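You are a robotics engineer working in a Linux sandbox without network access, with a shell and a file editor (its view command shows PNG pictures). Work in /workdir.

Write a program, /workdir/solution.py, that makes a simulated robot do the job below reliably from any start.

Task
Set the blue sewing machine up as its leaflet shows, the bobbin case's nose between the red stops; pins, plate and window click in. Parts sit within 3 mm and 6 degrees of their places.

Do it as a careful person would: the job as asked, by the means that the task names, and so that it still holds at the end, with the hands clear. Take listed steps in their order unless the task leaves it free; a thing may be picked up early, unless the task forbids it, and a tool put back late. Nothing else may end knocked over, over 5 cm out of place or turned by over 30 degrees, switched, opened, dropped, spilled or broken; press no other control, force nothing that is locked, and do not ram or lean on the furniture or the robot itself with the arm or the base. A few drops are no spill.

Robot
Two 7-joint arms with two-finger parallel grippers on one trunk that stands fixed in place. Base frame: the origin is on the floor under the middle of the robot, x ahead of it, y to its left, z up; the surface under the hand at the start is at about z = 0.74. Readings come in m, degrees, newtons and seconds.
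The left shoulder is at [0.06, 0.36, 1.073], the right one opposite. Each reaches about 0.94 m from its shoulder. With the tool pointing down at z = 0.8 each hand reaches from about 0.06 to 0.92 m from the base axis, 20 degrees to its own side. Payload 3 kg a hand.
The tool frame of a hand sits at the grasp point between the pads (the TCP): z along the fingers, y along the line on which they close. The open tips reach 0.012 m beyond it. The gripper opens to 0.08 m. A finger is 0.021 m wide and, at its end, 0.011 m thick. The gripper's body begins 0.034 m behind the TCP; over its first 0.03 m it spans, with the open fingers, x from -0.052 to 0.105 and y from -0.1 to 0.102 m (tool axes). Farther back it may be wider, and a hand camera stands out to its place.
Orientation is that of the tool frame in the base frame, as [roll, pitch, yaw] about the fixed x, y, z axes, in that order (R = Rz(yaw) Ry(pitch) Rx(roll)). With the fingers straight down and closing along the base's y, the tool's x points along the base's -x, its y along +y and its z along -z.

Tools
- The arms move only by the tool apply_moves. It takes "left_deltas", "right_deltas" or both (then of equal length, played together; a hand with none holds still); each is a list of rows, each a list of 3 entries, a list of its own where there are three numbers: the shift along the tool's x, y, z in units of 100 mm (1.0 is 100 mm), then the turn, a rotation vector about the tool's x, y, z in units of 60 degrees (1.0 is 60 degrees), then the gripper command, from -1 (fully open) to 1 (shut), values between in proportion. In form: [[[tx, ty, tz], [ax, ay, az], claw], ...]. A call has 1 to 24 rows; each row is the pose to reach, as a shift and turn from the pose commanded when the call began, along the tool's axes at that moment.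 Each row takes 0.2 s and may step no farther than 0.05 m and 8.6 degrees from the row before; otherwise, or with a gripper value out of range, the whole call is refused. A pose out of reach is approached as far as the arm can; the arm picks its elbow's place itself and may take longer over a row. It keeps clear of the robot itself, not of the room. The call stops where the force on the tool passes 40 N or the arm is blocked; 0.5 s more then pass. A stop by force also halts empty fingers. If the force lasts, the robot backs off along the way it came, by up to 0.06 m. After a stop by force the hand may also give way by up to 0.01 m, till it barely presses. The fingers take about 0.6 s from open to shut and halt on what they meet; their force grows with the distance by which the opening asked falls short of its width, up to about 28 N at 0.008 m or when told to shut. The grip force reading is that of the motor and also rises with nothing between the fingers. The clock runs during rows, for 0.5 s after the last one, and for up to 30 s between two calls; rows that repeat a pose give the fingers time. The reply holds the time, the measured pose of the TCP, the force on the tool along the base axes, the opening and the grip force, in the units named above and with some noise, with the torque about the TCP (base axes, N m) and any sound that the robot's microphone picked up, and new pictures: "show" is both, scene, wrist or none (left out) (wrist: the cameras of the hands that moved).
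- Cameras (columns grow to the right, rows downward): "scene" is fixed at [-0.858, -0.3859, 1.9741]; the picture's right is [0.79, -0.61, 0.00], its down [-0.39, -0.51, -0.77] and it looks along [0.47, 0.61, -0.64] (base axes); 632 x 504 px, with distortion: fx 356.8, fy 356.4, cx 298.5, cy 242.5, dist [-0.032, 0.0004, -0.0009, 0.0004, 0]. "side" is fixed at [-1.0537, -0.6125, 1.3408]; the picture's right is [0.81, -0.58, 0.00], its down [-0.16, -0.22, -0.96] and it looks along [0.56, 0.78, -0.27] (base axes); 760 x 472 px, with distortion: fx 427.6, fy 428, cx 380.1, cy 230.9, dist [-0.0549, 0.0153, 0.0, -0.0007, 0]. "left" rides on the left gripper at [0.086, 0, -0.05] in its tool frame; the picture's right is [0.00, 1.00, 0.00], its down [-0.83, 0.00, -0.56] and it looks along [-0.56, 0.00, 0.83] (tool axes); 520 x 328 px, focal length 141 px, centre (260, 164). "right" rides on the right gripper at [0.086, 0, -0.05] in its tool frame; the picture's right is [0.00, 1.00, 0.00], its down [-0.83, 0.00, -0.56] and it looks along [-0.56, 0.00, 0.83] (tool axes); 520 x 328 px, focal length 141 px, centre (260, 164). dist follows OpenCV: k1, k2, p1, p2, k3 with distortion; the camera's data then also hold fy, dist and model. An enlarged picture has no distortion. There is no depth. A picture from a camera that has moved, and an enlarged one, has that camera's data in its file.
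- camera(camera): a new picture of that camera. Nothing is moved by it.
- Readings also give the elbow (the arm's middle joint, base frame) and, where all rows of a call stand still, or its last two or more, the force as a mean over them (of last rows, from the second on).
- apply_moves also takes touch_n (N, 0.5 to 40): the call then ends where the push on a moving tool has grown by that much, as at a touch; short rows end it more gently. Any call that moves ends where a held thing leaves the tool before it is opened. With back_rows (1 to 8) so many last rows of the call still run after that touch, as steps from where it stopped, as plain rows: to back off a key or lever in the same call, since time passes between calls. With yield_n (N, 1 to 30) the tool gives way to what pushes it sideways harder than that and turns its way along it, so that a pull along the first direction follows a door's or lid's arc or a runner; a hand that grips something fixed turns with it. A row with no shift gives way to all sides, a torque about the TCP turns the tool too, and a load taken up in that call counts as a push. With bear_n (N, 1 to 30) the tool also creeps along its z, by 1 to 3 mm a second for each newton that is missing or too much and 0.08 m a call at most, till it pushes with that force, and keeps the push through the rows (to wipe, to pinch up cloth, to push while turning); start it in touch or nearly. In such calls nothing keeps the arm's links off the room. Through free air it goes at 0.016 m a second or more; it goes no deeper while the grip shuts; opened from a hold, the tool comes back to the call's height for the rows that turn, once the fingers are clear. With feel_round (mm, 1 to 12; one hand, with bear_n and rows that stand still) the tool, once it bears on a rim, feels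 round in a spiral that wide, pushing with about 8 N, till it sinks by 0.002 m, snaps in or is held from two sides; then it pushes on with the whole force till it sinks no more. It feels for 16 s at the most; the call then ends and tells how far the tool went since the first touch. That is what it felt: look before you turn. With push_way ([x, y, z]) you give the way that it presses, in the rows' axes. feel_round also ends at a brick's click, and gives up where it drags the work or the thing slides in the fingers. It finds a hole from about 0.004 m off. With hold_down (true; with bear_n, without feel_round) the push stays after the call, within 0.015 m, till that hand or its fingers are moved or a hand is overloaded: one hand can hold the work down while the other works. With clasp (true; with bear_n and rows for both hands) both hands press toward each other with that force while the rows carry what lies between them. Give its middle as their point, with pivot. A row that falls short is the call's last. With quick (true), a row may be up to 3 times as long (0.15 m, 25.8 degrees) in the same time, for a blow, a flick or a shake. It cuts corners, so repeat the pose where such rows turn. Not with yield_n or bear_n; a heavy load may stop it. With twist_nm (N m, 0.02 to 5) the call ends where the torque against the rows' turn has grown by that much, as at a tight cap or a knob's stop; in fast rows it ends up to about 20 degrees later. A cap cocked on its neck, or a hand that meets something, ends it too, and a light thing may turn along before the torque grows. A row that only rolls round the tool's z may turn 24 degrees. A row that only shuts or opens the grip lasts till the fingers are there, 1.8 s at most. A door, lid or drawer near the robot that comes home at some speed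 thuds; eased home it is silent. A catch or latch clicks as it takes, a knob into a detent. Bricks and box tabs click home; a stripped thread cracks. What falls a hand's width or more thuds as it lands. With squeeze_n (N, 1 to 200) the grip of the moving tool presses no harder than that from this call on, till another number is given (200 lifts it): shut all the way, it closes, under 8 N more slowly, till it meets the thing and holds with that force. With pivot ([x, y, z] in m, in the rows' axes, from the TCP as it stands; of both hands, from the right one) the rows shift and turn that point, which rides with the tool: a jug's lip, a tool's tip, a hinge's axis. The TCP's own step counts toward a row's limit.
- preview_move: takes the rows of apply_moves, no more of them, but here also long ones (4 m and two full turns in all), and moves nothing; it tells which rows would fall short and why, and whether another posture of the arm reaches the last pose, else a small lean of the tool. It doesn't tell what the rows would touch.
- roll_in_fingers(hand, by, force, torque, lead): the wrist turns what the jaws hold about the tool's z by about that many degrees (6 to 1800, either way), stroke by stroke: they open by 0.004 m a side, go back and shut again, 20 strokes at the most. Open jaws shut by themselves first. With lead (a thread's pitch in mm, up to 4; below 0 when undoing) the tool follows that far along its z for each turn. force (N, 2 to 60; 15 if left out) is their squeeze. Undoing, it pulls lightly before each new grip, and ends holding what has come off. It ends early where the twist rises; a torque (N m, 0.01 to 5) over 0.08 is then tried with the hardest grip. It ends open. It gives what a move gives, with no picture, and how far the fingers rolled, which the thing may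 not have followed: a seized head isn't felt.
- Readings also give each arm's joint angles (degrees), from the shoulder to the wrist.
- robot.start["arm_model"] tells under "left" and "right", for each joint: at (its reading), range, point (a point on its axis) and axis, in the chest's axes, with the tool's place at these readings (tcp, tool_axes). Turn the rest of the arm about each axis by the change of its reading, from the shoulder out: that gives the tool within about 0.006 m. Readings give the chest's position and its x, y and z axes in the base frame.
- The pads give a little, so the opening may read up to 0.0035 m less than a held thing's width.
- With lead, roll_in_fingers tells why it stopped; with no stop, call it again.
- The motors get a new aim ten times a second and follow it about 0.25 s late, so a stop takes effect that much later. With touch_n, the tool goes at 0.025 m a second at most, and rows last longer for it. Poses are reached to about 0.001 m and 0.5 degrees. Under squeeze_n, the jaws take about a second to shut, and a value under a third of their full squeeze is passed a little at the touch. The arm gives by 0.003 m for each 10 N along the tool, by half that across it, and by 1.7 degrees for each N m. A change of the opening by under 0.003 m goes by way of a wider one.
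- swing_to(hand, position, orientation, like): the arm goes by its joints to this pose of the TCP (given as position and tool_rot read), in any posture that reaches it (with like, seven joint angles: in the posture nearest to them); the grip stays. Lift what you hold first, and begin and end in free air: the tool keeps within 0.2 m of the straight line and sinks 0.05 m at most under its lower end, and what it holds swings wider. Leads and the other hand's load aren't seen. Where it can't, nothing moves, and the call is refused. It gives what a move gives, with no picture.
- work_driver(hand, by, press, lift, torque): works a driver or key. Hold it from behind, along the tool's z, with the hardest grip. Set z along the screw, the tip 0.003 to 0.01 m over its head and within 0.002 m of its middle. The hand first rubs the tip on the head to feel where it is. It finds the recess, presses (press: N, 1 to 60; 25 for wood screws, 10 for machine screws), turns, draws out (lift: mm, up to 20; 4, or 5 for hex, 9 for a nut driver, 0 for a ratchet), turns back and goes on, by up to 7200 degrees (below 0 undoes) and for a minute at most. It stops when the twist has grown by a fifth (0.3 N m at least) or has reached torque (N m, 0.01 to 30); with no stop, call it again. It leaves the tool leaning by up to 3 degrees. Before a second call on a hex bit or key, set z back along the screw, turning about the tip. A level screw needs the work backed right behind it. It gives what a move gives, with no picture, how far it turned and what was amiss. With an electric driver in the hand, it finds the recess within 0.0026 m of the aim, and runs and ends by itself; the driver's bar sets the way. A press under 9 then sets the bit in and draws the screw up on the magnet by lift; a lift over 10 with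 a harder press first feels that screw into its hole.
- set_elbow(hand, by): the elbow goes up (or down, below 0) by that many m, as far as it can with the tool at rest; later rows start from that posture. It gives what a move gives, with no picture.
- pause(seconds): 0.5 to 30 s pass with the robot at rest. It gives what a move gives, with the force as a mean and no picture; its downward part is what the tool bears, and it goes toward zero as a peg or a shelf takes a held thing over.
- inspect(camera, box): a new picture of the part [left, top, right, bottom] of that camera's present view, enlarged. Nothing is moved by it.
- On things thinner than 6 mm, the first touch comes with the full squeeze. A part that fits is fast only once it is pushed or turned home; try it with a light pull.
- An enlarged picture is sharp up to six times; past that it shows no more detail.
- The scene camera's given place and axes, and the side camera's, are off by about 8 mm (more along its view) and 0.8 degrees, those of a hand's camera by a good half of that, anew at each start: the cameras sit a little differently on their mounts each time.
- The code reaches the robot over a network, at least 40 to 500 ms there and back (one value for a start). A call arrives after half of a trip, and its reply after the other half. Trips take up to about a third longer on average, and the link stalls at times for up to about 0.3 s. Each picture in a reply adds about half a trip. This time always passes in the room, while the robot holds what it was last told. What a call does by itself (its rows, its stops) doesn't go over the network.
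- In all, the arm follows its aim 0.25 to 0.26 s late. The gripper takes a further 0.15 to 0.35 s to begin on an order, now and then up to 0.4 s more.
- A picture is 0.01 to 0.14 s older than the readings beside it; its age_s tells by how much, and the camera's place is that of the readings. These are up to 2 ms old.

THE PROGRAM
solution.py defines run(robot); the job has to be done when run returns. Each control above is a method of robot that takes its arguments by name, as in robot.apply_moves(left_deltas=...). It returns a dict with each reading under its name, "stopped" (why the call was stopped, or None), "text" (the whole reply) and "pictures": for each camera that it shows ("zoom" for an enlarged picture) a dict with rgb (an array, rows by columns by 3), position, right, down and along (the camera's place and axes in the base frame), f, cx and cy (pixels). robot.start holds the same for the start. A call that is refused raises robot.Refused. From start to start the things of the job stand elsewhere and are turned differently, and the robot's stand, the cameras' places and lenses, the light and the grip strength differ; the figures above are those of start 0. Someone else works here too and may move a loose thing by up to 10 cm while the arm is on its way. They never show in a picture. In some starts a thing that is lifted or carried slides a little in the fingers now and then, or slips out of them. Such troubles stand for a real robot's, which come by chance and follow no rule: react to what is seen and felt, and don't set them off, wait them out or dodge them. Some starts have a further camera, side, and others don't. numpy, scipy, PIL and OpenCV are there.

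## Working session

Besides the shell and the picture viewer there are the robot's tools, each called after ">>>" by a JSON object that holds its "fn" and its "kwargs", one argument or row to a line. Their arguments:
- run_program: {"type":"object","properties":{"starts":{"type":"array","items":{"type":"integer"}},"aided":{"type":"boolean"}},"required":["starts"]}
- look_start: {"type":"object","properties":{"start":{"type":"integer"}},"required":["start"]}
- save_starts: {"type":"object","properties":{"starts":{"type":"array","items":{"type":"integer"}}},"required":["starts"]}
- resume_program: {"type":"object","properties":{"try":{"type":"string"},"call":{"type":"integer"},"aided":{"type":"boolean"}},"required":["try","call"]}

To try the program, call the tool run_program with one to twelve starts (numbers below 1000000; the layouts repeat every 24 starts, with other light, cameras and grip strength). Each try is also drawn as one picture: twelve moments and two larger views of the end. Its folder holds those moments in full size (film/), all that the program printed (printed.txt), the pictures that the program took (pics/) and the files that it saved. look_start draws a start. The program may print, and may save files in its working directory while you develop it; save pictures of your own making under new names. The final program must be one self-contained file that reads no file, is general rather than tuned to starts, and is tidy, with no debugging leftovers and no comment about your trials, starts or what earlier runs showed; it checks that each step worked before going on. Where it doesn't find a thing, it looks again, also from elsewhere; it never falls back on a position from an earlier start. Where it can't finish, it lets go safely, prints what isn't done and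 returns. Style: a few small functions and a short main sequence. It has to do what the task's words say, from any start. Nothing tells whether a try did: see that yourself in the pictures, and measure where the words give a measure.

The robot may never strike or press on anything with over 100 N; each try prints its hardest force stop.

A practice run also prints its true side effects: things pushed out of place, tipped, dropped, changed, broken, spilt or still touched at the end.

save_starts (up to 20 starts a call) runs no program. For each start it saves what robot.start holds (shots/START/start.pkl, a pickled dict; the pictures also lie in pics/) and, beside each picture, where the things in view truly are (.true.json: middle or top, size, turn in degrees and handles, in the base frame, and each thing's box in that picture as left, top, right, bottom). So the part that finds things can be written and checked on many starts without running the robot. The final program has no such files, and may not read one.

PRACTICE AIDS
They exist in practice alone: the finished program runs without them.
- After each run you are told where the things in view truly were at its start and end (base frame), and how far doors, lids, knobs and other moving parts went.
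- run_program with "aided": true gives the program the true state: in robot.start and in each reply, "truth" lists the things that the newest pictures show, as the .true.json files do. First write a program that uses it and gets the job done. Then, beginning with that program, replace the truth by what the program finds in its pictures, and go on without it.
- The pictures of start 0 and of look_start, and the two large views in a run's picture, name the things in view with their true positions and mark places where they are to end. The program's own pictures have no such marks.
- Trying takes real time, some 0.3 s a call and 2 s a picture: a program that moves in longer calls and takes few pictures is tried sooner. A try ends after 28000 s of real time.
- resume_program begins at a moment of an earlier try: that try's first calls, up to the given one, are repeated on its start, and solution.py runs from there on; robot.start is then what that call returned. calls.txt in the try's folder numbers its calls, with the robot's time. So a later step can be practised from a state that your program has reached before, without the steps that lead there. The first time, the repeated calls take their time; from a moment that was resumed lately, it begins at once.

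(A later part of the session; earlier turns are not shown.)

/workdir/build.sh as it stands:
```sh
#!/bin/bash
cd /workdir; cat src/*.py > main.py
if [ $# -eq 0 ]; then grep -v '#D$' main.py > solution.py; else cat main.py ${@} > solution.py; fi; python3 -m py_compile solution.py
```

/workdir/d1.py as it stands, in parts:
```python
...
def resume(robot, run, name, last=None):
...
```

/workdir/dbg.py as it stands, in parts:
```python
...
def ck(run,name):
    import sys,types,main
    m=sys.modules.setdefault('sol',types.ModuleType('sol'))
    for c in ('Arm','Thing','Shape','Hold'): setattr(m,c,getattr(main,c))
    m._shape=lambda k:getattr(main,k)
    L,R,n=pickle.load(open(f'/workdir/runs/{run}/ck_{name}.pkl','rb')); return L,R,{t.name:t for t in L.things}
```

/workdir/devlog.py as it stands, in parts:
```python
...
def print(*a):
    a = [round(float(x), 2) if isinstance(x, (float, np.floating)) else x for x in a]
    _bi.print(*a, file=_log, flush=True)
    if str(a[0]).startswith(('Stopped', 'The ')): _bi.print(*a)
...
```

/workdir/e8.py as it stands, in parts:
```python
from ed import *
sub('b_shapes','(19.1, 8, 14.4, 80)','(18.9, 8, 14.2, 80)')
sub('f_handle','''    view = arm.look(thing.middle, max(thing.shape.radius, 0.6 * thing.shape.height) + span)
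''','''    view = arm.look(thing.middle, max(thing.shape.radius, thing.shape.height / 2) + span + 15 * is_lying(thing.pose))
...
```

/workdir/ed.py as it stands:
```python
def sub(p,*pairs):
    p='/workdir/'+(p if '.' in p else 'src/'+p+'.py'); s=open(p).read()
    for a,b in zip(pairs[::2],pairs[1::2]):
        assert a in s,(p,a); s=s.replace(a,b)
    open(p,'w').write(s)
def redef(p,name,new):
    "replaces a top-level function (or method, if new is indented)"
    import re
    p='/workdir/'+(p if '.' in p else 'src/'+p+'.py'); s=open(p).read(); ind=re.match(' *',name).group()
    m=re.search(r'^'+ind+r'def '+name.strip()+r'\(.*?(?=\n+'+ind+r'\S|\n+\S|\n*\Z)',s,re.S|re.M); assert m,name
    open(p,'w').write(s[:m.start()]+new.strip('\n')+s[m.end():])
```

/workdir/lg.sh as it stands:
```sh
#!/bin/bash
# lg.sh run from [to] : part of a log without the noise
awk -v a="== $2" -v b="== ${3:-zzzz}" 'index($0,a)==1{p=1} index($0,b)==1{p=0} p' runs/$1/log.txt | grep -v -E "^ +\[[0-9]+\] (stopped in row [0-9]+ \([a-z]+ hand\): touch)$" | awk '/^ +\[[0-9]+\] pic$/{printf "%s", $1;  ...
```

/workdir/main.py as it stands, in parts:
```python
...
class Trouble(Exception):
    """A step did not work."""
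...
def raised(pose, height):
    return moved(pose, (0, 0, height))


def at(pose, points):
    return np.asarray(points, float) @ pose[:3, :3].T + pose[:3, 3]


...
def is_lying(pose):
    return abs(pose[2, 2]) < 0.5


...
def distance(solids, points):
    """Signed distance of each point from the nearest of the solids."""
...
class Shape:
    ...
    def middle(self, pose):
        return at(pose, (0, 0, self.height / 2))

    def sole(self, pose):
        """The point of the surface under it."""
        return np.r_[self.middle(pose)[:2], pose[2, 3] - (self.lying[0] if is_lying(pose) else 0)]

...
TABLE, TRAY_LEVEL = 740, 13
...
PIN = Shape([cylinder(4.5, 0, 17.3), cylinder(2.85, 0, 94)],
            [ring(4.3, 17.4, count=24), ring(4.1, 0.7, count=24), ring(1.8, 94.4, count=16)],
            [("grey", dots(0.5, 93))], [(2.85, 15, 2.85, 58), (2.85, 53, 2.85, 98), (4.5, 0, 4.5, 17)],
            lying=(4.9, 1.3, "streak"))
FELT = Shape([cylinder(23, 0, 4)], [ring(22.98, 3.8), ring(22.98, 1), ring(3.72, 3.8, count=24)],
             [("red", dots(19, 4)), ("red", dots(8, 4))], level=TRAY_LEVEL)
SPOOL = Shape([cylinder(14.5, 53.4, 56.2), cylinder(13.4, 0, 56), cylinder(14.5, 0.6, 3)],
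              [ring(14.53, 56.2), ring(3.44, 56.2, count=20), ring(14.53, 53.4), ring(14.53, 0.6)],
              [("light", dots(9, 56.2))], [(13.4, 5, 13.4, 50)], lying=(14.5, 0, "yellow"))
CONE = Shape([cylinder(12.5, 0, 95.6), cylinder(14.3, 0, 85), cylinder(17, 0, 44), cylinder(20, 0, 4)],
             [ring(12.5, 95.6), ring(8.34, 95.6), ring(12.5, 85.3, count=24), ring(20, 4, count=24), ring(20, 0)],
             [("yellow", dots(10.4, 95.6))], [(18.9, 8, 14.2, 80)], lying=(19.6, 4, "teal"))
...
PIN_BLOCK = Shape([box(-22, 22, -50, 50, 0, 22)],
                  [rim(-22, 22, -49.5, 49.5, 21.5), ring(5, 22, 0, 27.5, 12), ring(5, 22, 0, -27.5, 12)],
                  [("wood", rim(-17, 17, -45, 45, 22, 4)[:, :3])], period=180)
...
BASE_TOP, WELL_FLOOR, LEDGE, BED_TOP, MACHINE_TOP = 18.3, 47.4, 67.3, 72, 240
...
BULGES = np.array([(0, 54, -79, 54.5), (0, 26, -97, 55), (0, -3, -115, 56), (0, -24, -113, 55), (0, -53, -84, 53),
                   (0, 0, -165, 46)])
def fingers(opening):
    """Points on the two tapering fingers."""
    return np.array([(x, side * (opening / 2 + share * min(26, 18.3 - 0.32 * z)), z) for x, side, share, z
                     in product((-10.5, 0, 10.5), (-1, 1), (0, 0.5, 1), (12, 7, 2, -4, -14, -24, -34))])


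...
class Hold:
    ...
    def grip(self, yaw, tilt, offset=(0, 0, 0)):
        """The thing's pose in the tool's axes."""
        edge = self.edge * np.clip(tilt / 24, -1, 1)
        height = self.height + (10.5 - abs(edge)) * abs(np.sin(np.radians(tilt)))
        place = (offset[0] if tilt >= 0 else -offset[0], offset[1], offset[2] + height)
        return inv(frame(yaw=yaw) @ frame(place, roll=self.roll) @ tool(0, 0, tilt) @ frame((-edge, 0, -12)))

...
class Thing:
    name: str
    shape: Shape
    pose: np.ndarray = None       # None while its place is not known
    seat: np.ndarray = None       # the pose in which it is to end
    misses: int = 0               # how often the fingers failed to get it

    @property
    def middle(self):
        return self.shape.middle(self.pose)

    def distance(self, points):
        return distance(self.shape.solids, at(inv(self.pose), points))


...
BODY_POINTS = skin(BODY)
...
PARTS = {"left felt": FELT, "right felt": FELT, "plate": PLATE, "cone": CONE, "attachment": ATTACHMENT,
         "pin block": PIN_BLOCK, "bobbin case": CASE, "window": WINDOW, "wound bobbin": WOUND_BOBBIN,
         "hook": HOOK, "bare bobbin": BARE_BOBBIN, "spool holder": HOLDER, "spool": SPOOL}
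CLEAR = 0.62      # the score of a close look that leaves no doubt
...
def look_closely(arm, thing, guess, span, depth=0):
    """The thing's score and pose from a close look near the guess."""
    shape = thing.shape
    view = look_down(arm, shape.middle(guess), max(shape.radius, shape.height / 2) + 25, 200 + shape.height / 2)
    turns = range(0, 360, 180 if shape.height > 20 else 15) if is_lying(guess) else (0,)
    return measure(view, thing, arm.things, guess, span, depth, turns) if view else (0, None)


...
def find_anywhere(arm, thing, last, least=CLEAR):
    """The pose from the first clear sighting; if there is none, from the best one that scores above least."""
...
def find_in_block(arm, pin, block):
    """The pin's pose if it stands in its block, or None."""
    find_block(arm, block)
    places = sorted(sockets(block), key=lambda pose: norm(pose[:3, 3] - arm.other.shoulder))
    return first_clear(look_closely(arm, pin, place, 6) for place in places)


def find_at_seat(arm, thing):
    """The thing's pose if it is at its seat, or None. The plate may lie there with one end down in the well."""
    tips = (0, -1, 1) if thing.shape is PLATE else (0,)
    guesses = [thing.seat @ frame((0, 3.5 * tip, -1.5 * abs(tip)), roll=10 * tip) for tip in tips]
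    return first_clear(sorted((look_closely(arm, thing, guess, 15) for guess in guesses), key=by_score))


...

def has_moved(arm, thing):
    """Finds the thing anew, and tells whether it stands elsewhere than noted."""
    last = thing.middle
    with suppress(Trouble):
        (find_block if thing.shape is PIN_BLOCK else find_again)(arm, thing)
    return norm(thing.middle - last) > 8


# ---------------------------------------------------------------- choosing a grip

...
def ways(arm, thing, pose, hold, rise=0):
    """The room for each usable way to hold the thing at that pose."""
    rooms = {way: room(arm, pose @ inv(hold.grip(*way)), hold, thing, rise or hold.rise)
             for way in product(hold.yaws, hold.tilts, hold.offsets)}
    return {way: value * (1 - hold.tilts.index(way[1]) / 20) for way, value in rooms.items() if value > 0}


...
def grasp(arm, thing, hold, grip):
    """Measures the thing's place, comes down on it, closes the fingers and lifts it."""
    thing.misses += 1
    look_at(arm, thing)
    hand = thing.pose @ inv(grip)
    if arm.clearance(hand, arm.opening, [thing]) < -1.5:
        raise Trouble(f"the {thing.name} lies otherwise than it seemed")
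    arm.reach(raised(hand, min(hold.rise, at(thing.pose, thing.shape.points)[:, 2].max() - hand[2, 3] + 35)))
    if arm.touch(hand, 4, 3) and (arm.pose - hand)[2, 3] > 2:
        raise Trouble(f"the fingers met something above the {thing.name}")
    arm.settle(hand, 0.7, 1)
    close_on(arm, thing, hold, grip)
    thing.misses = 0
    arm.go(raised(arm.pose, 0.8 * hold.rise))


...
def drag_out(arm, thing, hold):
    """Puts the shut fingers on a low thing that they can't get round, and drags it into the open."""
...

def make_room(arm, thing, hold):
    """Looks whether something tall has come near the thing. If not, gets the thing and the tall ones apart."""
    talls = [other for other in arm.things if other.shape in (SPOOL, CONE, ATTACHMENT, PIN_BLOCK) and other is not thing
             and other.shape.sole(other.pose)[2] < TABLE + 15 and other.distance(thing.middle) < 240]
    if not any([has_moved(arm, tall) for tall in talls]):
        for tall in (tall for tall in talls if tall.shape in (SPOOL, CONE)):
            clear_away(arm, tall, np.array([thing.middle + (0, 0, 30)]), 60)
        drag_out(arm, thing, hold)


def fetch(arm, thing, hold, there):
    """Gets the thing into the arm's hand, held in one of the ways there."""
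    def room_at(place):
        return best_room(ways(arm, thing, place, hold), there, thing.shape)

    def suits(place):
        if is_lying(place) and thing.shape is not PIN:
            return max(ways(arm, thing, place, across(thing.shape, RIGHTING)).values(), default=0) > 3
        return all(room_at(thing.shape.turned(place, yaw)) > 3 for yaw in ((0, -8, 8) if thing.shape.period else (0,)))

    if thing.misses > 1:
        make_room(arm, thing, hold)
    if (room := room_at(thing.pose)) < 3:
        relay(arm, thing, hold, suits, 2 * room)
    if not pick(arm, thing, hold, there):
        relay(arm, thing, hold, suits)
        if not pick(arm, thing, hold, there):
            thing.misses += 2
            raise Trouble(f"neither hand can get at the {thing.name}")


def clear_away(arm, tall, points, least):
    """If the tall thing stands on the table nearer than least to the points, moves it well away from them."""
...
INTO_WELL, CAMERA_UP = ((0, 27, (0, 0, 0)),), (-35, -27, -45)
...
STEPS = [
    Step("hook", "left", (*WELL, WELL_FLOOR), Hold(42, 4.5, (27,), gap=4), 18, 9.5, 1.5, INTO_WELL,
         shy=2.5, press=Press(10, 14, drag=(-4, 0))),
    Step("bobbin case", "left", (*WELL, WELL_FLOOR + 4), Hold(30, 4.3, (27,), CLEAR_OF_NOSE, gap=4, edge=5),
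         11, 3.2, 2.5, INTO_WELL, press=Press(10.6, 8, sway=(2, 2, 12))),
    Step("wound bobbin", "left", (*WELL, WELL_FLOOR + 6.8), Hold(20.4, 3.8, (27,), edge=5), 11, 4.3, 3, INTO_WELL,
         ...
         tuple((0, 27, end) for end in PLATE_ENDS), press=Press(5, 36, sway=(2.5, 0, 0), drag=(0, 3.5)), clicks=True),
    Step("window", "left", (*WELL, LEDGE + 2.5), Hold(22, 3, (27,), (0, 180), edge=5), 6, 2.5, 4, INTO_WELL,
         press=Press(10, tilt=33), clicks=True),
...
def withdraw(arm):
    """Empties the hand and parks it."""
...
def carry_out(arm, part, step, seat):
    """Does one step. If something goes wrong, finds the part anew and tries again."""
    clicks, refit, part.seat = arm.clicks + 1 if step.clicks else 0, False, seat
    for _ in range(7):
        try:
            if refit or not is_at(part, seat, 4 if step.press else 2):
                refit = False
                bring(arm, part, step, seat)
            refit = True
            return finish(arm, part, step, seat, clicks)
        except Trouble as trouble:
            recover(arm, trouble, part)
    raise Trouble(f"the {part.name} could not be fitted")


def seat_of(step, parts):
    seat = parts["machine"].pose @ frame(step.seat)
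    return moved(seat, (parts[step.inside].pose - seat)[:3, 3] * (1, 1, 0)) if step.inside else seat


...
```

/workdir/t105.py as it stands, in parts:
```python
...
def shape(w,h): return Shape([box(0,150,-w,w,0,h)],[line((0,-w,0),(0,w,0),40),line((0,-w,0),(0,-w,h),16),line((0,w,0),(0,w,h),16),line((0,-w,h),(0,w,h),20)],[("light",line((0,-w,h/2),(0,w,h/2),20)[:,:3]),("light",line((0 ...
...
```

View /workdir/v/a.png

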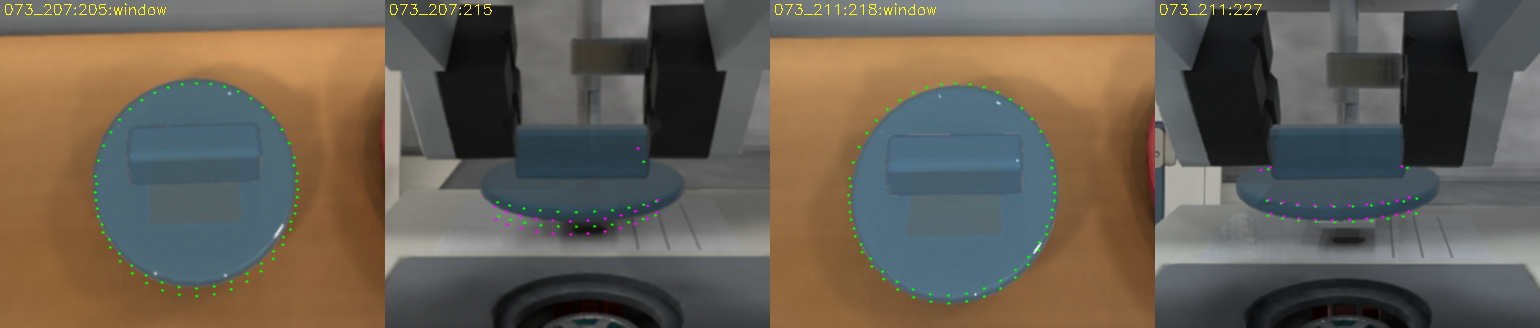

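```bash
cd /workdir; cat > t121.py <<'P'
from dbg import *
L,R,T=ck('073_start207','window')
step=[s for s in STEPS if s.name=='window'][0]
seat=seat_of(step,T); g=step.hold.grip(*step.ways[0])
for h in (2.5,1.5,0,-1):
    hand=raised(seat,h)@inv(g)
    m=T['machine']
    print(h, 'body',m.distance(at(hand,BODY_POINTS)).min().round(2),'bulges',(m.distance(at(hand,BULGES[:,:3]))-BULGES[:,3]).min().round(2),'fingers z',(at(hand,fingers(30))[:,2].min()-TABLE-BED_TOP).round(2))
P
python3 t121.py; for r in 066 068 070 071 073; do ./sm.sh $r | grep ^window | sed -E 's/.*h\(/h(/' ; done | tr '\n' '|'
```

```text
2.5 body 7.19 bulges 15.36 fingers z 3.3
1.5 body 7.19 bulges 15.36 fingers z 2.3
0 body 7.19 bulges 15.36 fingers z 0.8
-1 body 7.19 bulges 15.36 fingers z -0.2
h(0.1>0.1;0,0,0) L(-0.8,0.8,1.4) L(-0.3,-0.2,1.6) SNAP P(-0.1) |h(0.1>0.1;0,0,0) L(-0.3,0.1,2.6) SNAP P(-0.1) |h(0.3>0.3;0,0,0) L(0.3,0.2,1.6) SNAP P(-0.1) |h(0.4>0.4;0,0,0) L(0,-0.1,1.2) SNAP P(-0.1) |h(0.2>0.2;0,0,0) L(0.7,0.1,1.8) SNAP P(-0.1) |h(0.4>0.4;0,0,0) L(0.5,-0.3,1.8) SNAP P(0.1) |h(0.3>0.3;0,0,0) L(0.8,0.6,1.9) L(-0.5,-0.1,1.6) SNAP P(0.4) |h(0.2>0.2;0,0,0) L(1,0.7,1.9) L(-0.5,-1.2,3.4) SNAP P(0.2) |h(0.2>0.2;0,0,0) L(1,-0.3,1.9) L(-1,0.2,1.5) SNAP P(0.2) |h(0.1>0.1;0,0,0) L(0.4,0.7,1.9) SNAP P(0.1) |h(0.1>0.1;0,0,0) L(-0.4,0.1,1.7) SNAP P(-0.1) |h(0.1>0.1;0,0,0) L(-0.1,0.1,1.3) SNAP P(-0.2) |h(0.1>0.1;0,0,0) L(-0,-0.5,1.7) SNAP P(0) |h(0.6>0.6;0,0,0) L(-1.1,0.9,2.1) L(0.5,-0,2.6) SNAP P(0.4) |h(0.1>0.1;0,0,0) L(-0.1,-0.3,1.6) SNAP P(-0.1) |h(0.1>0.1;0,0,0) L(-0.3,1.1,1.7) L(-0.1,0.1,1.8) SNAP P(0) |h(-0>-0;0,0,0) L(-0.2,-0.3,1.4) SNAP P(0) |h(0.3>0.3;0,0,0) L(-0.7,0,2.1) SNAP P(0.1) |h(0.1>0.1;0,0,0) L(-0.4,0.6,1.9) SNAP P(0.2) |h(0.1>0.1;0,0,0) L(-0.3,0.1,1.8) SNAP P(-0.1) |h(0.1>0.1;0,0,0) L(1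,-0.6,1.6) L(0.4,0.4,2.3) SNAP P(0.1) |h(0.1>0.1;0,0,0) L(-0.2,-0.4,2.8) SNAP P(0) |h(0.2>0.2;0,0,0) L(0.1,-0.1,0.6) SNAP P(-0.1) |h(0.1>0.1;0,0,0) L(0.1,0.2,1.6) SNAP P(0.1) |h(0.1>0.1;0,0,0) L(-0,0,0.9) SNAP P(-0.1) |h(0.1>0.1;0,0,0) L(0.5,0.5,2.1) SNAP P(-0.1) |h(0.2>0.2;0,0,0) L(0.7,-0.3,1.9) SNAP P(0.2) |h(0.1>0.1;0,0,0) L(-0.9,-0.2,2.3) SNAP P(0) |h(0.4>0.4;0,0,0) L(0.5,0.8,2.2) SNAP P(0) |h(0.1>0.1;0,0,0) L(0.7,-0.2,2.5) SNAP P(0) |h(0.7>0.7;0,0,0) L(0.6,-0.1,1.7) SNAP P(0) |h(0.2>0.2;0,0,0) L(0,1,1.5) SNAP P(0) |h(0.7>0.7;0,0,0) L(-0.4,0.1,1.8) SNAP P(-0.1) |h(0.2>0.2;0,0,0) L(0.2,-0.4,1.5) SNAP P(0.1) |h(0.2>0.2;0,0,0) L(0.8,-0.3,1.6) SNAP P(-0.1) |h(0.5>0.5;0,0,0) L(-0.1,0.2,1.6) SNAP P(-0.2) |h(0>0;0,0,0) SNAP L(-0.4,0,1.3) P(0.4) |h(0.5>0.5;0,0,0) L(0.1,0.3,1.8) SNAP P(0.2) |h(0.1>0.1;0,0,0) L(0,0,1.6) SNAP P(0.1) |h(0.3>0.3;0,0,0) L(0.1,0.4,1.3) SNAP P(0.1) |
```

```bash
cd /workdir; W=150 ./lg.sh 073_start212 "bobbin case" "wound bobbin" | grep -v -E "width|swing"; W=150 ./lg.sh 073_start199 "spool holder" | grep -v -E "swing"
```

```text
== bobbin case: call 107, clock 153, cpu 35
  left way (15, 15, (0, 0, 0)) 5.4 (15, 15, (0, 0, 0)) 8.3
[110]  measure bobbin case [ 4.69 -3.09  0.  ] -3.0 0.92
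Trying again: the fingers met something above the bobbin case.
[120]spot bobbin case 0.89[-61. 349.   6.] 0.61[-67. 374.   6.]
[123]  measure bobbin case [-0.02 -0.11  0.  ] -0.5 0.79
  left way (195, -15, (0, 0, 0)) 1.1 (195, -15, (0, 0, 0)) 7.8
[126]  measure bobbin case [-0.27 -0.02  0.  ] 0.5 0.83
Trying again: the fingers met something above the bobbin case.
[135]spot bobbin case 0.84[-61. 349.   6.] 0.58[-67. 374.   6.] 0.48[ 31. 335.  24.]
[138]  measure bobbin case [-0.09  0.2   0.  ] -0.5 0.74
[141]spot spool 0.97[-73. 270.  28.]
[144]  measure spool [-0.07  0.2   0.  ] 0.0 0.97
[147]spot cone 0.94[-61. 562.  48.] 0.66[-57. 562.  48.] 0.49[-44. 562.  16.]L
[150]  measure cone [-0.37 -0.43  0.  ] 0.0 0.95
[153]spot attachment 0.93[140. 513.  26.] 0.60[131. 515.  26.] 0.50[138. 503.  26.]
[156]  measure attachment [-0.24 -0.51  0.  ] -0.5 0.96
[159]spot pin block 0.82[129. 300.  11.] 0.45[153. 273.  11.] 0.40[150. 328.  11.]
[162]  measure pin block [0.02 0.12 0.  ] -0.0 0.88
  drag left [25.  0.  0.] (270, 10, (0, 0, 0)) 12.0 12.0
[170]spot bobbin case 0.88[-38. 349.   6.]
[173]  measure bobbin case [ 0.   -0.05  0.  ] -0.0 0.78
  left way (195, -15, (0, 0, 0)) 5.3 (195, -15, (0, 0, 0)) 7.8
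[176]  measure bobbin case [ 0.04 -0.2   0.  ] 0.5 0.81
Trying again: the fingers met something above the bobbin case.
[185]spot bobbin case 0.90[-38. 349.   6.]
[188]  measure bobbin case [0.71 0.18 0.  ] -0.0 0.77
  left way (0, 15, (0, 0, 0)) 5.1 (0, 15, (0, 0, 0)) 3.1
[191]  measure bobbin case [-0.37 -0.13  0.  ] 0.5 0.87
Trying again: the fingers met something above the bobbin case.
[200]spot bobbin case 0.88[-38. 349.   6.]
[203]  measure bobbin case [-0.12 -0.14  0.  ] 0.0 0.78
[206]spot spool 0.95[-73. 270.  28.]
[209]  measure spool [-0.07  0.06  0.  ] 0.0 0.96
[212]spot cone 0.93[-61. 561.  48.] 0.67[-57. 561.  48.] 0.48[-48. 561.  16.]L
[215]  measure cone [-0.2  -0.04  0.  ] 0.0 0.96
[218]spot attachment 0.91[140. 513.  26.] 0.61[131. 515.  26.] 0.51[142. 525.  26.]
[221]  measure attachment [-0.49 -0.25  0.  ] -0.1 0.96
[224]spot pin block 0.83[129. 300.  11.] 0.47[155. 271.  11.]
[227]  measure pin block [-0.01  0.36  0.  ] -0.0 0.9
  drag left [ 0. 25.  0.] (195, 10, (0, 0, 0)) 12.0 12.0
[236]spot bobbin case 0.90[-38. 373.   6.]
[239]  measure bobbin case [-0.14 -0.18  0.  ] -0.0 0.79
  left way (195, -15, (0, 0, 0)) 10.8 (195, -15, (0, 0, 0)) 7.8
[242]  measure bobbin case [-0.17 -0.18  0.  ] 0.5 0.78
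Trying again: the fingers met something above the bobbin case.
[252]spot bobbin case 0.88[-38. 373.   6.]
[255]  measure bobbin case [-0.01 -0.18  0.  ] 0.0 0.88
  left way (195, -27, (0, 0, 0)) 9.3 (195, -27, (0, 0, 0)) 7.4
[258]  measure bobbin case [-0.07 -0.4   0.  ] 0.5 0.81
Trying again: the fingers met something above the bobbin case.
[267]spot bobbin case 0.87[-38. 373.   6.]
[270]  measure bobbin case [-0.15 -0.1   0.  ] 0.5 0.83
[273]spot spool 0.96[-74. 270.  28.] 0.42[-83. 275.  28.]
[276]  measure spool [ 0.28 -0.1   0.  ] 0.0 0.97
[279]spot cone 0.93[-61. 561.  48.] 0.65[-57. 561.  48.] 0.50[-48. 561.  16.]L
[282]  measure cone [-0.18  0.24  0.  ] 0.0 0.95
[285]spot attachment 0.95[140. 513.  26.] 0.61[132. 515.  26.] 0.50[138. 502.  26.]
[288]  measure attachment [ 0.47 -0.17  0.  ] -0.1 0.95
[291]spot pin block 0.85[129. 300.  11.] 0.45[154. 273.  11.]
[294]  measure pin block [-0.13  0.57  0.  ] 0.1 0.92
  drag left [-12.5   21.65   0.  ] (210, 10, (0, 0, 0)) 12.0 12.0
[303]spot bobbin case 0.83[-50. 392.   6.]
[306]  measure bobbin case [0.28 0.43 0.  ] 0.0 0.78
  left way (0, 27, (0, 0, 0)) 8.7 (0, 27, (0, 0, 0)) 12
[309]  measure bobbin case [-0.29 -0.42  0.  ] 0.5 0.83
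[318]  held 28.7 agree 0.78 0.77 shift 0 [0. 0. 0.] [ 0.  -0.   0.5]
  lowered [ 0.43 -0.2   2.9 ]
  pressed [-0.39  0.31 -0.16] 0 [ 0.    0.02 -0.03]
[335]  measure bobbin case [ 0.37 -0.45  0.  ] -1.0 0.69
== spool holder: call 623, clock 1270, cpu 124
  right way (90, -35, (0, 0, 0)) 12.0 (285, -35, (0, 0, 0)) 10.7
[627]  measure spool holder [ 7.33 -0.12  0.  ] -0.0 0.07
Trying again: the spool holder is not where it should be.
[632]spot spool holder 0.89[-100.  173.    6.]
[637]  measure spool holder [ 0.59 -0.42  0.  ] 0.0 0.79
  right way (120, -45, (0, 0, 0)) 3.0 (180, -45, (0, 0, 0)) 9.5
[640]  measure spool holder [0.86 0.43 0.  ] -0.0 0.87
  width 14.1
[650]  held 13.9 agree 0.27 0.6 shift 0 [ 2.92  0.17 -3.95] [  0.01 -12.99  -0.1 ]
  lowered [-0.04 -0.22 14.19]
   [655] the right tool went since the first touch: [0.0008, 0.0023, -0.0017]
  lowered [1.86 2.68 8.09]
   [657] the right tool went since the first touch: [0.0023, 0.0043, -0.0002]
  lowered [3.96 6.18 7.99]
   [659] the right tool went since the first touch: [0.0013, 0.0061, -0.0007]
  lowered [ 5.36 11.18  7.49]
Trying again: the spool holder does not go in.
[667]  held 13.9 agree 0.37 0.37 shift 0 [0. 0. 0.] [-0.  0.  0.]
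  put down [0.11 0.14 5.59]
[678]spot spool holder 0.95[-76. 212.   6.] 0.40[-80. 218.   6.]
[681]  measure spool holder [0.6  0.28 0.  ] 0.0 0.85
  right way (105, -35, (0, 0, 0)) 12.0 (285, -35, (0, 0, 0)) 10.7
[686]  measure spool holder [ 0.27 -0.27  0.  ] 0.0 0.9
  width 14.5
[695]  held 14.5 agree 0.6 0.81 shift 0 [-0.62  1.41  2.3 ] [ 2.38  0.64 -0.  ]
  lowered [-0.27 -0.3  18.16]
   [698] the right tool went since the first touch: [0.0008, -0.0025, -0.002]
  lowered [ 0.93 -2.9  16.36]
   [700] the right tool went since the first touch: [0.0031, 0.0015, -0.007] / stopped in row 3 (right hand): it sank and bears again, or is held from
  lowered [ 3.03 -1.3   9.36]
   [702] the right tool went since the first touch: [-0.0046, 0.0017, -0.0085]
  lowered [-1.27  0.5   0.66]
  lowered [0.43 0.5  0.46]
[708]  measure spool holder [0.2  0.61 0.  ] 0.0 0.85
== end: call 712, clock 1531, cpu 137
```

```bash
cd /workdir; awk '/^== bobbin case/{p=1} /^== wound/{p=0} p' runs/073_start212/log.txt | grep -B3 -A2 "met something" | cut -c1-150; sed -n 110,117p runs/073_start212/calls.txt | cut -c1-200; python3 ov.py 073_212:110:case 073_212:120:case 073_212:126:case 073_212:176:case 073_212:191:case 073_212:242:case 073_212:258:case 073_212:309:case
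```

```text
   [110] pic
  measure bobbin case [ 4.69 -3.09  0.  ] -3.0 0.92
   [113] stopped in row 10 (left hand): touch
Trying again: the fingers met something above the bobbin case.
  swing left 1 [69.9, -24.8, -68.2, 116.0, -23.3, 75.2, 10.0]
   [120] pic
--
   [126] pic
  measure bobbin case [-0.27 -0.02  0.  ] 0.5 0.83
   [129] stopped in row 10 (left hand): touch
Trying again: the fingers met something above the bobbin case.
   [135] pic
spot bobbin case 0.84[-61. 349.   6.] 0.58[-67. 374.   6.] 0.48[ 31. 335.  24.]
--
   [176] pic
  measure bobbin case [ 0.04 -0.2   0.  ] 0.5 0.81
   [179] stopped in row 10 (left hand): touch
Trying again: the fingers met something above the bobbin case.
   [185] pic
spot bobbin case 0.90[-38. 349.   6.]
--
   [191] pic
  measure bobbin case [-0.37 -0.13  0.  ] 0.5 0.87
   [194] stopped in row 9 (left hand): touch
Trying again: the fingers met something above the bobbin case.
   [200] pic
spot bobbin case 0.88[-38. 349.   6.]
--
   [242] pic
  measure bobbin case [-0.17 -0.18  0.  ] 0.5 0.78
   [245] stopped in row 10 (left hand): touch
Trying again: the fingers met something above the bobbin case.
  swing left 1 [-52.1, -10.6, 41.4, 117.1, 7.4, 70.9, -13.6]
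   [252] pic
--
   [258] pic
  measure bobbin case [-0.07 -0.4   0.  ] 0.5 0.81
   [261] stopped in row 9 (left hand): touch
Trying again: the fingers met something above the bobbin case.
   [267] pic
spot bobbin case 0.87[-38. 373.   6.]
110 160.7 s inspect
111 161.2 s preview_move
112 162.6 s apply_moves
113 165.4 s apply_moves
114 167.1 s apply_moves
115 167.2 s preview_move
116 171.2 s apply_moves
117 174.2 s swing_to
```

View /workdir/v/a.png

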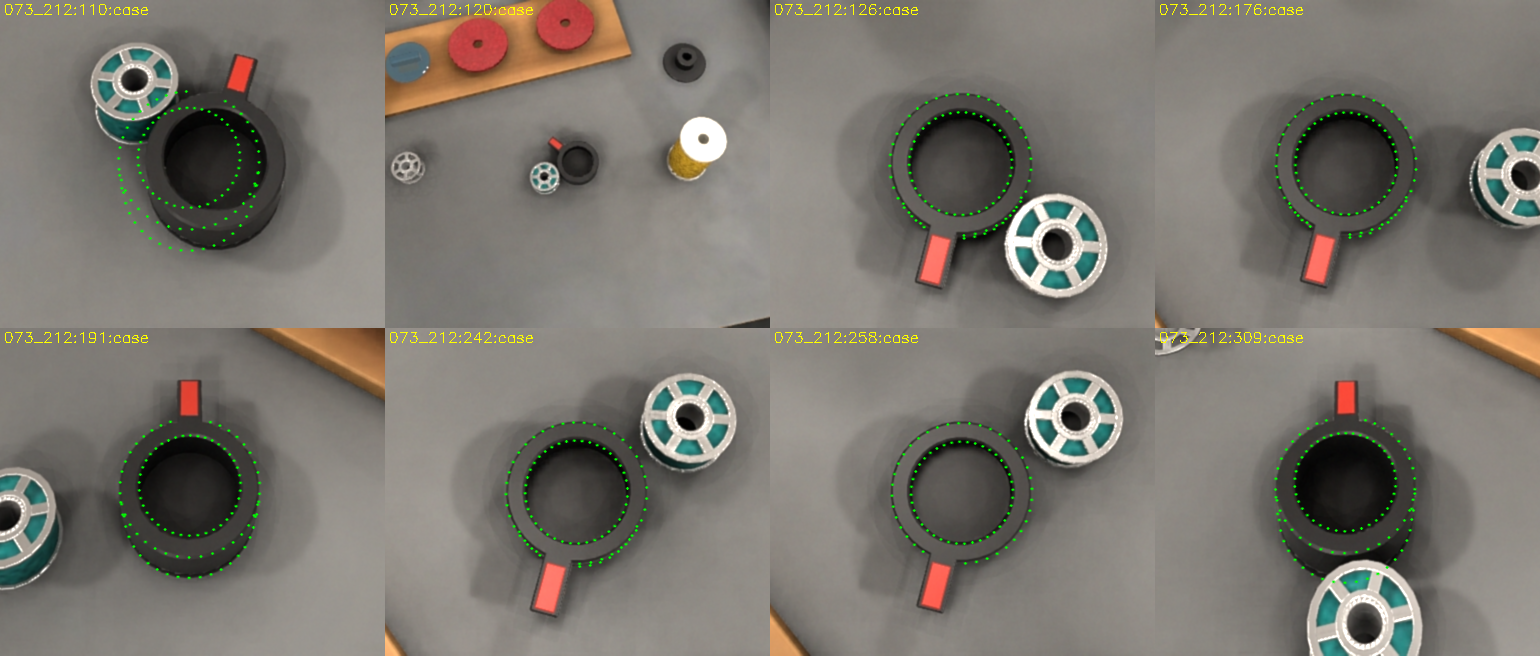

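```bash
cd /workdir; python3 - <<'P'
from ed import *
redef('e_find','has_moved','''
def has_moved(arm, thing):
    """Tells whether the thing has left its noted place, and if so finds it anew."""
    last = thing.middle
    if look_closely(arm, thing, thing.pose, 3)[0] < CLEAR:
        with suppress(Trouble):
            (find_block if thing.shape is PIN_BLOCK else find_again)(arm, thing)
    return norm(thing.middle - last) > 4
''')
redef('f_handle','make_room','''
def make_room(arm, thing, hold):
    """Looks whether something has come near the thing. If not, and it is still missed, parts it from the others."""
    near = [other for other in arm.things if other.name in PARTS and other is not thing
            and other.shape.sole(other.pose)[2] < TABLE + 15
            and other.distance(thing.middle) < (240 if other.shape.height > 20 else 120)]
    if any([has_moved(arm, other) for other in near]):
        thing.misses = 0
    elif thing.misses > 2:
        for tall in (other for other in near if other.shape in (SPOOL, CONE)):
            clear_away(arm, tall, np.array([thing.middle + (0, 0, 30)]), 60)
        drag_out(arm, thing, hold)
''')
sub('f_handle','''[2, 3] > 2:
        raise Trouble(f"the fingers met''','''[2, 3] > 2:
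        thing.misses += 1
        raise Trouble(f"the fingers met''','thing.misses += 2','thing.misses += 3')
sub('b_shapes','# how often the fingers failed to get it','# grows as the fingers fail to get it')
sub('h_main','for _ in range(7):','for _ in range(10):')
sub('g_steps','edge=5), 6, 2.5, 4, INTO_WELL','edge=5), 6, 1.5, 4, INTO_WELL')
P
./build.sh devlog.py d1.py; cat drop.py; cat dbg.py | head -40
```

```text
import os, random
_R = random.Random(int(1e4 * abs(np.sum(np.array([0.1])))))
TODO, SEEN = [], {}
_go = Arm.go
def _drop_go(self, *waypoints, step=35, **kw):
    if self.held and self.held.name in TODO and _R.random() < (0.25 if len(waypoints) == 1 else 0.65):
        t = self.held; TODO.remove(t.name)
        poses = self.between([self.pose, *waypoints], step); poses += poses[-1:] * 5
        n = _R.randrange(0, len(poses) - 5)
        if n > 18: self.play(poses[:n - 18]); poses, n = poses[n - 18:], 18
        rows = self.rows(poses[:n + 5])
        for r in rows[self.side + '_deltas'][n:]: r[2] = float(np.clip(1 - (self.width + 5) / 40, -1, 1))
        self.note(self.robot.apply_moves(**rows, show='none')); self.held = None
        self.robot.pause(seconds=1); self.set_opening(0); SEEN.clear()
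        print('DROP', t.name, at(inv(self.things[0].pose), t.pose[:3, 3]).round())
        self.robot.camera(camera='scene')
        raise Trouble(f"the {t.name} slipped out of the fingers")
    _go(self, *waypoints, step=step, **kw)
Arm.go = _drop_go
_getattr = Spy.__getattr__
def _ga(s, name):
    f = _getattr(s, name)
    def call(**kw):
        rep = f(**kw)
        if rep.get('pictures'):
            for x in rep.get('truth') or []: SEEN[x['name'], x.get('id', round(x['centre'][0], 2) if 'felt' in x['name'] or x['name'] == 'spool pin' else 0)] = x
        return rep
    return call
Spy.__getattr__ = _ga
KEY = {'hook': 'rotary', 'plate': 'hook plate', 'spool': 'thread spool', 'holder': 'holder', 'pin': 'spool pin'}
_find_again = find_again
def find_again(arm, thing):
    try: _find_again(arm, thing)
    finally:
        M = inv(arm.things[0].pose); last = thing.name.split()[-1]; key = thing.name if last == 'bobbin' else KEY.get(last, last)
        print('FOUND', thing.name, None if thing.pose is None else (at(M, thing.middle).round().tolist(), round(np.degrees(np.arccos(np.clip(thing.pose[2, 2], -1, 1))))),
              'TRUE', [(at(M, 1000 * np.array(x['centre'])).round().tolist(), x.get('tilt')) for (n, _), x in SEEN.items() if key in n and 'block' not in n])
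_carry2 = carry_out
def carry_out(arm, part, step, seat):
    _R.seed(int(arm.robot.start['left_position'][0] * 1e4) + len(part.name) * 977 + SEED + sum(map(ord, part.name)))
    TODO[:] = [part.name] * WHICH.get(part.name.split()[-1], 0)
    try: _carry2(arm, part, step, seat)
    except Trouble as trouble:
        print('Stopped:', trouble)
        if part.pose is None: part.pose = raised(seat, -2000)
        for a in (arm, arm.other):
            try: withdraw(a)
            except Trouble as trouble: print('Stopped:', trouble); raise
SEED, WHICH = 2, dict(pin=2, felt=1, spool=1, cone=1)
"dev helpers"
import pickle,cv2,numpy as np
from main import *
def metre_mount(f):
    m=np.load(f); return np.r_[m[:3]*1000,np.degrees(m[3:])]
def draw(view,items,scale=2,flip=True,label=None):
    im=np.clip(view.rgb,0,255).astype(np.uint8)[...,::-1]
    im=cv2.resize(im,None,fx=scale,fy=scale,interpolation=cv2.INTER_CUBIC)
    for shape,pose in items:
        e=outline(view,shape,pose)
        for u,v in (view.project(at(pose,e[:,:3]))+.5)*scale-.5:
            if abs(u)<1e4 and abs(v)<1e4: cv2.circle(im,(int(u*16),int(v*16)),12,(0,255,0),-1,cv2.LINE_AA,4)
    if flip: im=im[::-1,::-1].copy()
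    if label: cv2.putText(im,label,(3,14),0,.5,(0,255,255),1)
    return im
def tile(ims,cols,out='v/a.png'):
    ims=list(ims)
    while len(ims)%cols: ims.append(ims[0]*0)
    cv2.imwrite(out,np.vstack([np.hstack(ims[i:i+cols]) for i in range(0,len(ims),cols)]))
def load_pic(run,n):
    import json,glob
    f=glob.glob(f'{run}/pics/{n:03d}_*.json')[0]
    d=json.load(open(f)); d['rgb']=cv2.imread(f[:-5]+'.png')[...,::-1]
    return d
import glob
np.set_printoptions(suppress=True,linewidth=170,precision=2)
LAY=pickle.load(open('/workdir/layouts.pkl','rb'))
def pics(run):
    return [dict(pickle.load(open(f,'rb')),n=int(f[-8:-4])) for f in sorted(glob.glob(run+'/p[0-9]*.pkl'))]
def tcp(p):
    k=p['cam']; r,pp,y=p['rep'][k+'_tool_rot']; return frame(1000*np.array(p['rep'][k+'_position']),y,pp,r)
def V(p,m=np.zeros(6)): return View(p,tcp(p),m)
def state(name):
    import sys,types,main
    m=sys.modules.setdefault('sol',types.ModuleType('sol'))
    for c in ('Arm','Thing','Shape','Hold'): setattr(m,c,getattr(main,c))
    m._shape=lambda k:getattr(main,k)
    return pickle.load(open(f'/workdir/ck/{name}.pkl','rb'))
def ck(run,name):
    import sys,types,main
```

```bash
cd /workdir; python3 - <<'P'
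from ed import *
redef('e_find','find_again','''
def whereabouts(arm, thing, last):
    """The thing's pose: at its seat or in its block if it last was near there, or wherever else it has got to."""
    was_at_seat = thing.seat is not None and norm((last - thing.seat)[:2, 3]) < 40
    pose = find_at_seat(arm, thing) if was_at_seat else None
    block = next(other for other in arm.things if other.shape is PIN_BLOCK)
    if pose is None and thing.shape is PIN and block.distance(last[:3, 3]) < 45 and not is_lying(last):
        pose = find_in_block(arm, thing, block)
    if pose is None:
        for felt in (other for other in arm.things if thing.shape is PIN and other.shape is FELT):
            find_again(arm, felt)       # A falling pin is apt to tip a felt over itself.
        pose = find_anywhere(arm, thing, thing.shape.middle(last), CLEAR if was_at_seat else 0.5)
    if pose is None and not was_at_seat:
        raise Trouble(f"the {thing.name} was not found")
    return thing.seat if pose is None else pose


def find_again(arm, thing):
    """Notes where the thing is now. During the search it counts as being nowhere."""
    pose, thing.pose = thing.pose, None
    try:
        pose = whereabouts(arm, thing, pose)
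    finally:
        thing.pose = pose
''')
redef('h_main','recover','''
def regroup(arm, things):
    """Frees both hands and finds the things anew."""
    withdraw(arm)
    withdraw(arm.other)
    for thing in things:
        find_again(arm, thing)


def recover(arm, trouble, *things):
    print(f"Trying again: {trouble}.")
    try:
        regroup(arm, things)
    except Trouble:
        regroup(arm, things)
''')
P
./build.sh devlog.py d1.py; awk 'length>120 && !/#D$/ {print FILENAME": "FNR": "$0}' src/*.py; cat fake.py | head -50
```

```text
"planner-only dry runs: fake.py layouts..."
from sim import *
import sys,time,os
from multiprocessing import Pool
REN={'case':'bobbin case','wound':'wound bobbin','bare':'bare bobbin','holder':'spool holder','felt':'left felt','felt2':'right felt','pin':'left pin','pin2':'right pin','block':'pin block'}
class Bot:
    start=S0
    def preview_move(s,**k): return {'text':''}
    def swing_to(s,**k): return None
LOG=[]; OUT=[]
def play(self,poses,**o):
    for P in poses:
        if self.held:
            M=self.things[0].pose; a=self.pose[:3,3]; LOG.append((norm(P[:3,3]-a),*at(inv(M),(P@self.grip)[:3,3])))
        self.pose=P
    if self.held: self.held.pose=self.pose@self.grip
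    self.width=max(self.opening,self.held.w if self.held else 0)
def close_on(arm,thing,hold,grip): arm.opening=0; thing.w=arm.width=hold.width-1; arm.held,arm.grip=thing,inv(arm.pose)@thing.pose
def finish(arm,part,step,seat,clicks):
    part.pose=seat; how=step.press
    if how:
        arm.other.park(); arm.opening=how.opening; tips = frame((-10.5 * min(how.tilt / 15, 1), 0, -12)); home=tool(at(seat, (0, 0, how.height)), how.yaw, how.tilt) @ tips
        arm.reach(moved(home,(-3,0,20))); g=min(arm.clearance(raised(home,u),how.opening,[part]) for u in (0,10))
        if g<1.5: OUT.append(f'press{g:.1f}')
    if part.shape is CASE and not face(arm,part,arm.pose): OUT.append('noface')
_note=Arm.note
def note(self,r):
    if r is None: self.pose=tool((570,430*self.sign,TABLE+400)); OUT.append('swing')
    else: _note(self,r)
def find_again(arm,thing): raise Trouble('again')
Arm.play=play; Arm.note=note; Arm.is_twisted=lambda s:False
main.measure=lambda *a:(0,None); Arm.look=lambda *a:None; main.close_on=close_on; main.finish=finish; main.look_at=lambda *a:None; main.check_grip=lambda *a:None; main.find_again=find_again
def pr(*a):
    if len(a)>2 and str(a[2])=='way': OUT.append(f'{a[1][0]}{a[3][0]}/{a[3][1]:.0f}:{a[4]:.0f}')
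    if 'shove' in str(a[0]): OUT.append(f'S{a[1]:.0f}{a[2].round().astype(int).tolist()}')
    if str(a[0]).startswith('Trying'): OUT.append('!!'+a[0][13:])
main.print=pr
def setup(k):
    L,R,T=world(k); L.other,R.other=R,L; L.robot=R.robot=Bot()
    if 'pin2' not in T:
        T['pin2']=Thing('pin2',PIN,T['pin'].pose@frame((0,-55,0))); L.things.append(T['pin2'])
    for t in L.things: t.name=REN.get(t.name,t.name)
    T={t.name:t for t in L.things}
    T['leaflet'].pose=([T['machine'].pose@frame((230,400,5),0,30)]+[p for d,p in pickle.load(open('leaflets.pkl','rb')).items() if int(d.split('start')[1])%24==k])[-1]
    T['right pin'].pose,T['left pin'].pose=sorted((T['right pin'].pose,T['left pin'].pose),key=lambda p:norm(p[:3,3]-L.shoulder))
    L.pose=tool((570,430,1140)); R.pose=tool((570,-430,1140))
    return L,R,T
def one(k):
    L,R,T=setup(k); lines=[]; t0=time.process_time()
    LOG.clear(); OUT.clear(); main.clear_well(L,T['cone'])
```

```bash
cd /workdir; cat > e9.py <<'P'
def run(robot): resume(robot, '073_start212', 'bobbin case', 'wound bobbin')
P
./build.sh devlog.py d1.py e9.py
```

```text
(no output)
```

>>> {"fn": "resume_program", "kwargs": {
  "try": "073_start212",
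  "call": 107
}}

```text
start 212: the program ran to its end; ended at 970 s after 452 calls; force stops 0; side effects: none; picture: runs/074_start212/film.png
truly, at the start (base frame, m): rotary hook middle [0.53, 0.25, 0.746], turned -45.0 degrees; bobbin case middle [0.596, 0.156, 0.746], turned -47.0 degrees; wound bobbin middle [0.542, 0.184, 0.746], turned -101.0 degrees; bare bobbin middle [0.616, 0.269, 0.746], turned -126.0 degrees; flat-bed attachment middle [0.799, 0.312, 0.766], turned -103.0 degrees; spool felt middle [0.701, 0.208, 0.755], turned -85.0 degrees; spool felt middle [0.707, 0.138, 0.755], turned -85.0 degrees; sewing cone middle [0.597, 0.361, 0.788], turned 34.0 degrees; thread spool middle [0.585, 0.07, 0.768], turned 146.0 degrees; spool holder middle [0.662, 0.05, 0.746], turned 161.0 degrees; hook plate middle [0.69, 0.342, 0.755], turned -85.0 degrees; bobbin window middle [0.696, 0.263, 0.758], turned -85.0 degrees; spool pin middle [0.788, 0.127, 0.793], turned -92.0 degrees; spool pin middle [0.786, 0.072, 0.793], turned -92.0 degrees; blue sewing machine stitch dial middle [0.665, -0.312, 0.875], turned to 0.0 degrees (shut 0.0, open 240.0); blue sewing machine handwheel middle [0.708, -0.374, 0.925], turned to 0.0 degrees (shut 0.0, open 360.0)
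truly, at the end (base frame, m): rotary hook middle [0.497, 0.173, 0.745], turned -109.0 degrees; bobbin case middle [0.753, 0.319, 0.746], turned -59.0 degrees; wound bobbin middle [0.542, 0.184, 0.746], turned -101.0 degrees; bare bobbin middle [0.616, 0.269, 0.746], turned -126.0 degrees; flat-bed attachment middle [0.799, 0.312, 0.766], turned -103.0 degrees; spool felt middle [0.701, 0.208, 0.755], turned -85.0 degrees; spool felt middle [0.707, 0.138, 0.755], turned -85.0 degrees; sewing cone middle [0.597, 0.361, 0.788], turned 34.0 degrees; thread spool middle [0.585, 0.07, 0.768], turned 146.0 degrees; spool holder middle [0.662, 0.05, 0.746], turned 161.0 degrees; hook plate middle [0.694, 0.343, 0.755], turned -82.0 degrees; bobbin window middle [0.696, 0.263, 0.758], turned -85.0 degrees; spool pin middle [0.788, 0.127, 0.793], turned -92.0 degrees; spool pin middle [0.786, 0.072, 0.793], turned -92.0 degrees; blue sewing machine handwheel middle [0.708, -0.374, 0.925], turned to -0.0 degrees (shut 0.0, open 360.0); blue sewing machine stitch dial middle [0.665, -0.312, 0.875], turned to 0.0 degrees (shut 0.0, open 240.0)
truly, parts that move: blue sewing machine stitch dial turns from 0 (shut) to 240 (open) degrees: 0 at the start, 0 to 0 on the way, 0 at the end; blue sewing machine handwheel turns from 0 (shut) to 360 (open) degrees: 0 at the start, 0 to 0 on the way, -0 at the end
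Stopped: the bobbin case could not be fitted
```

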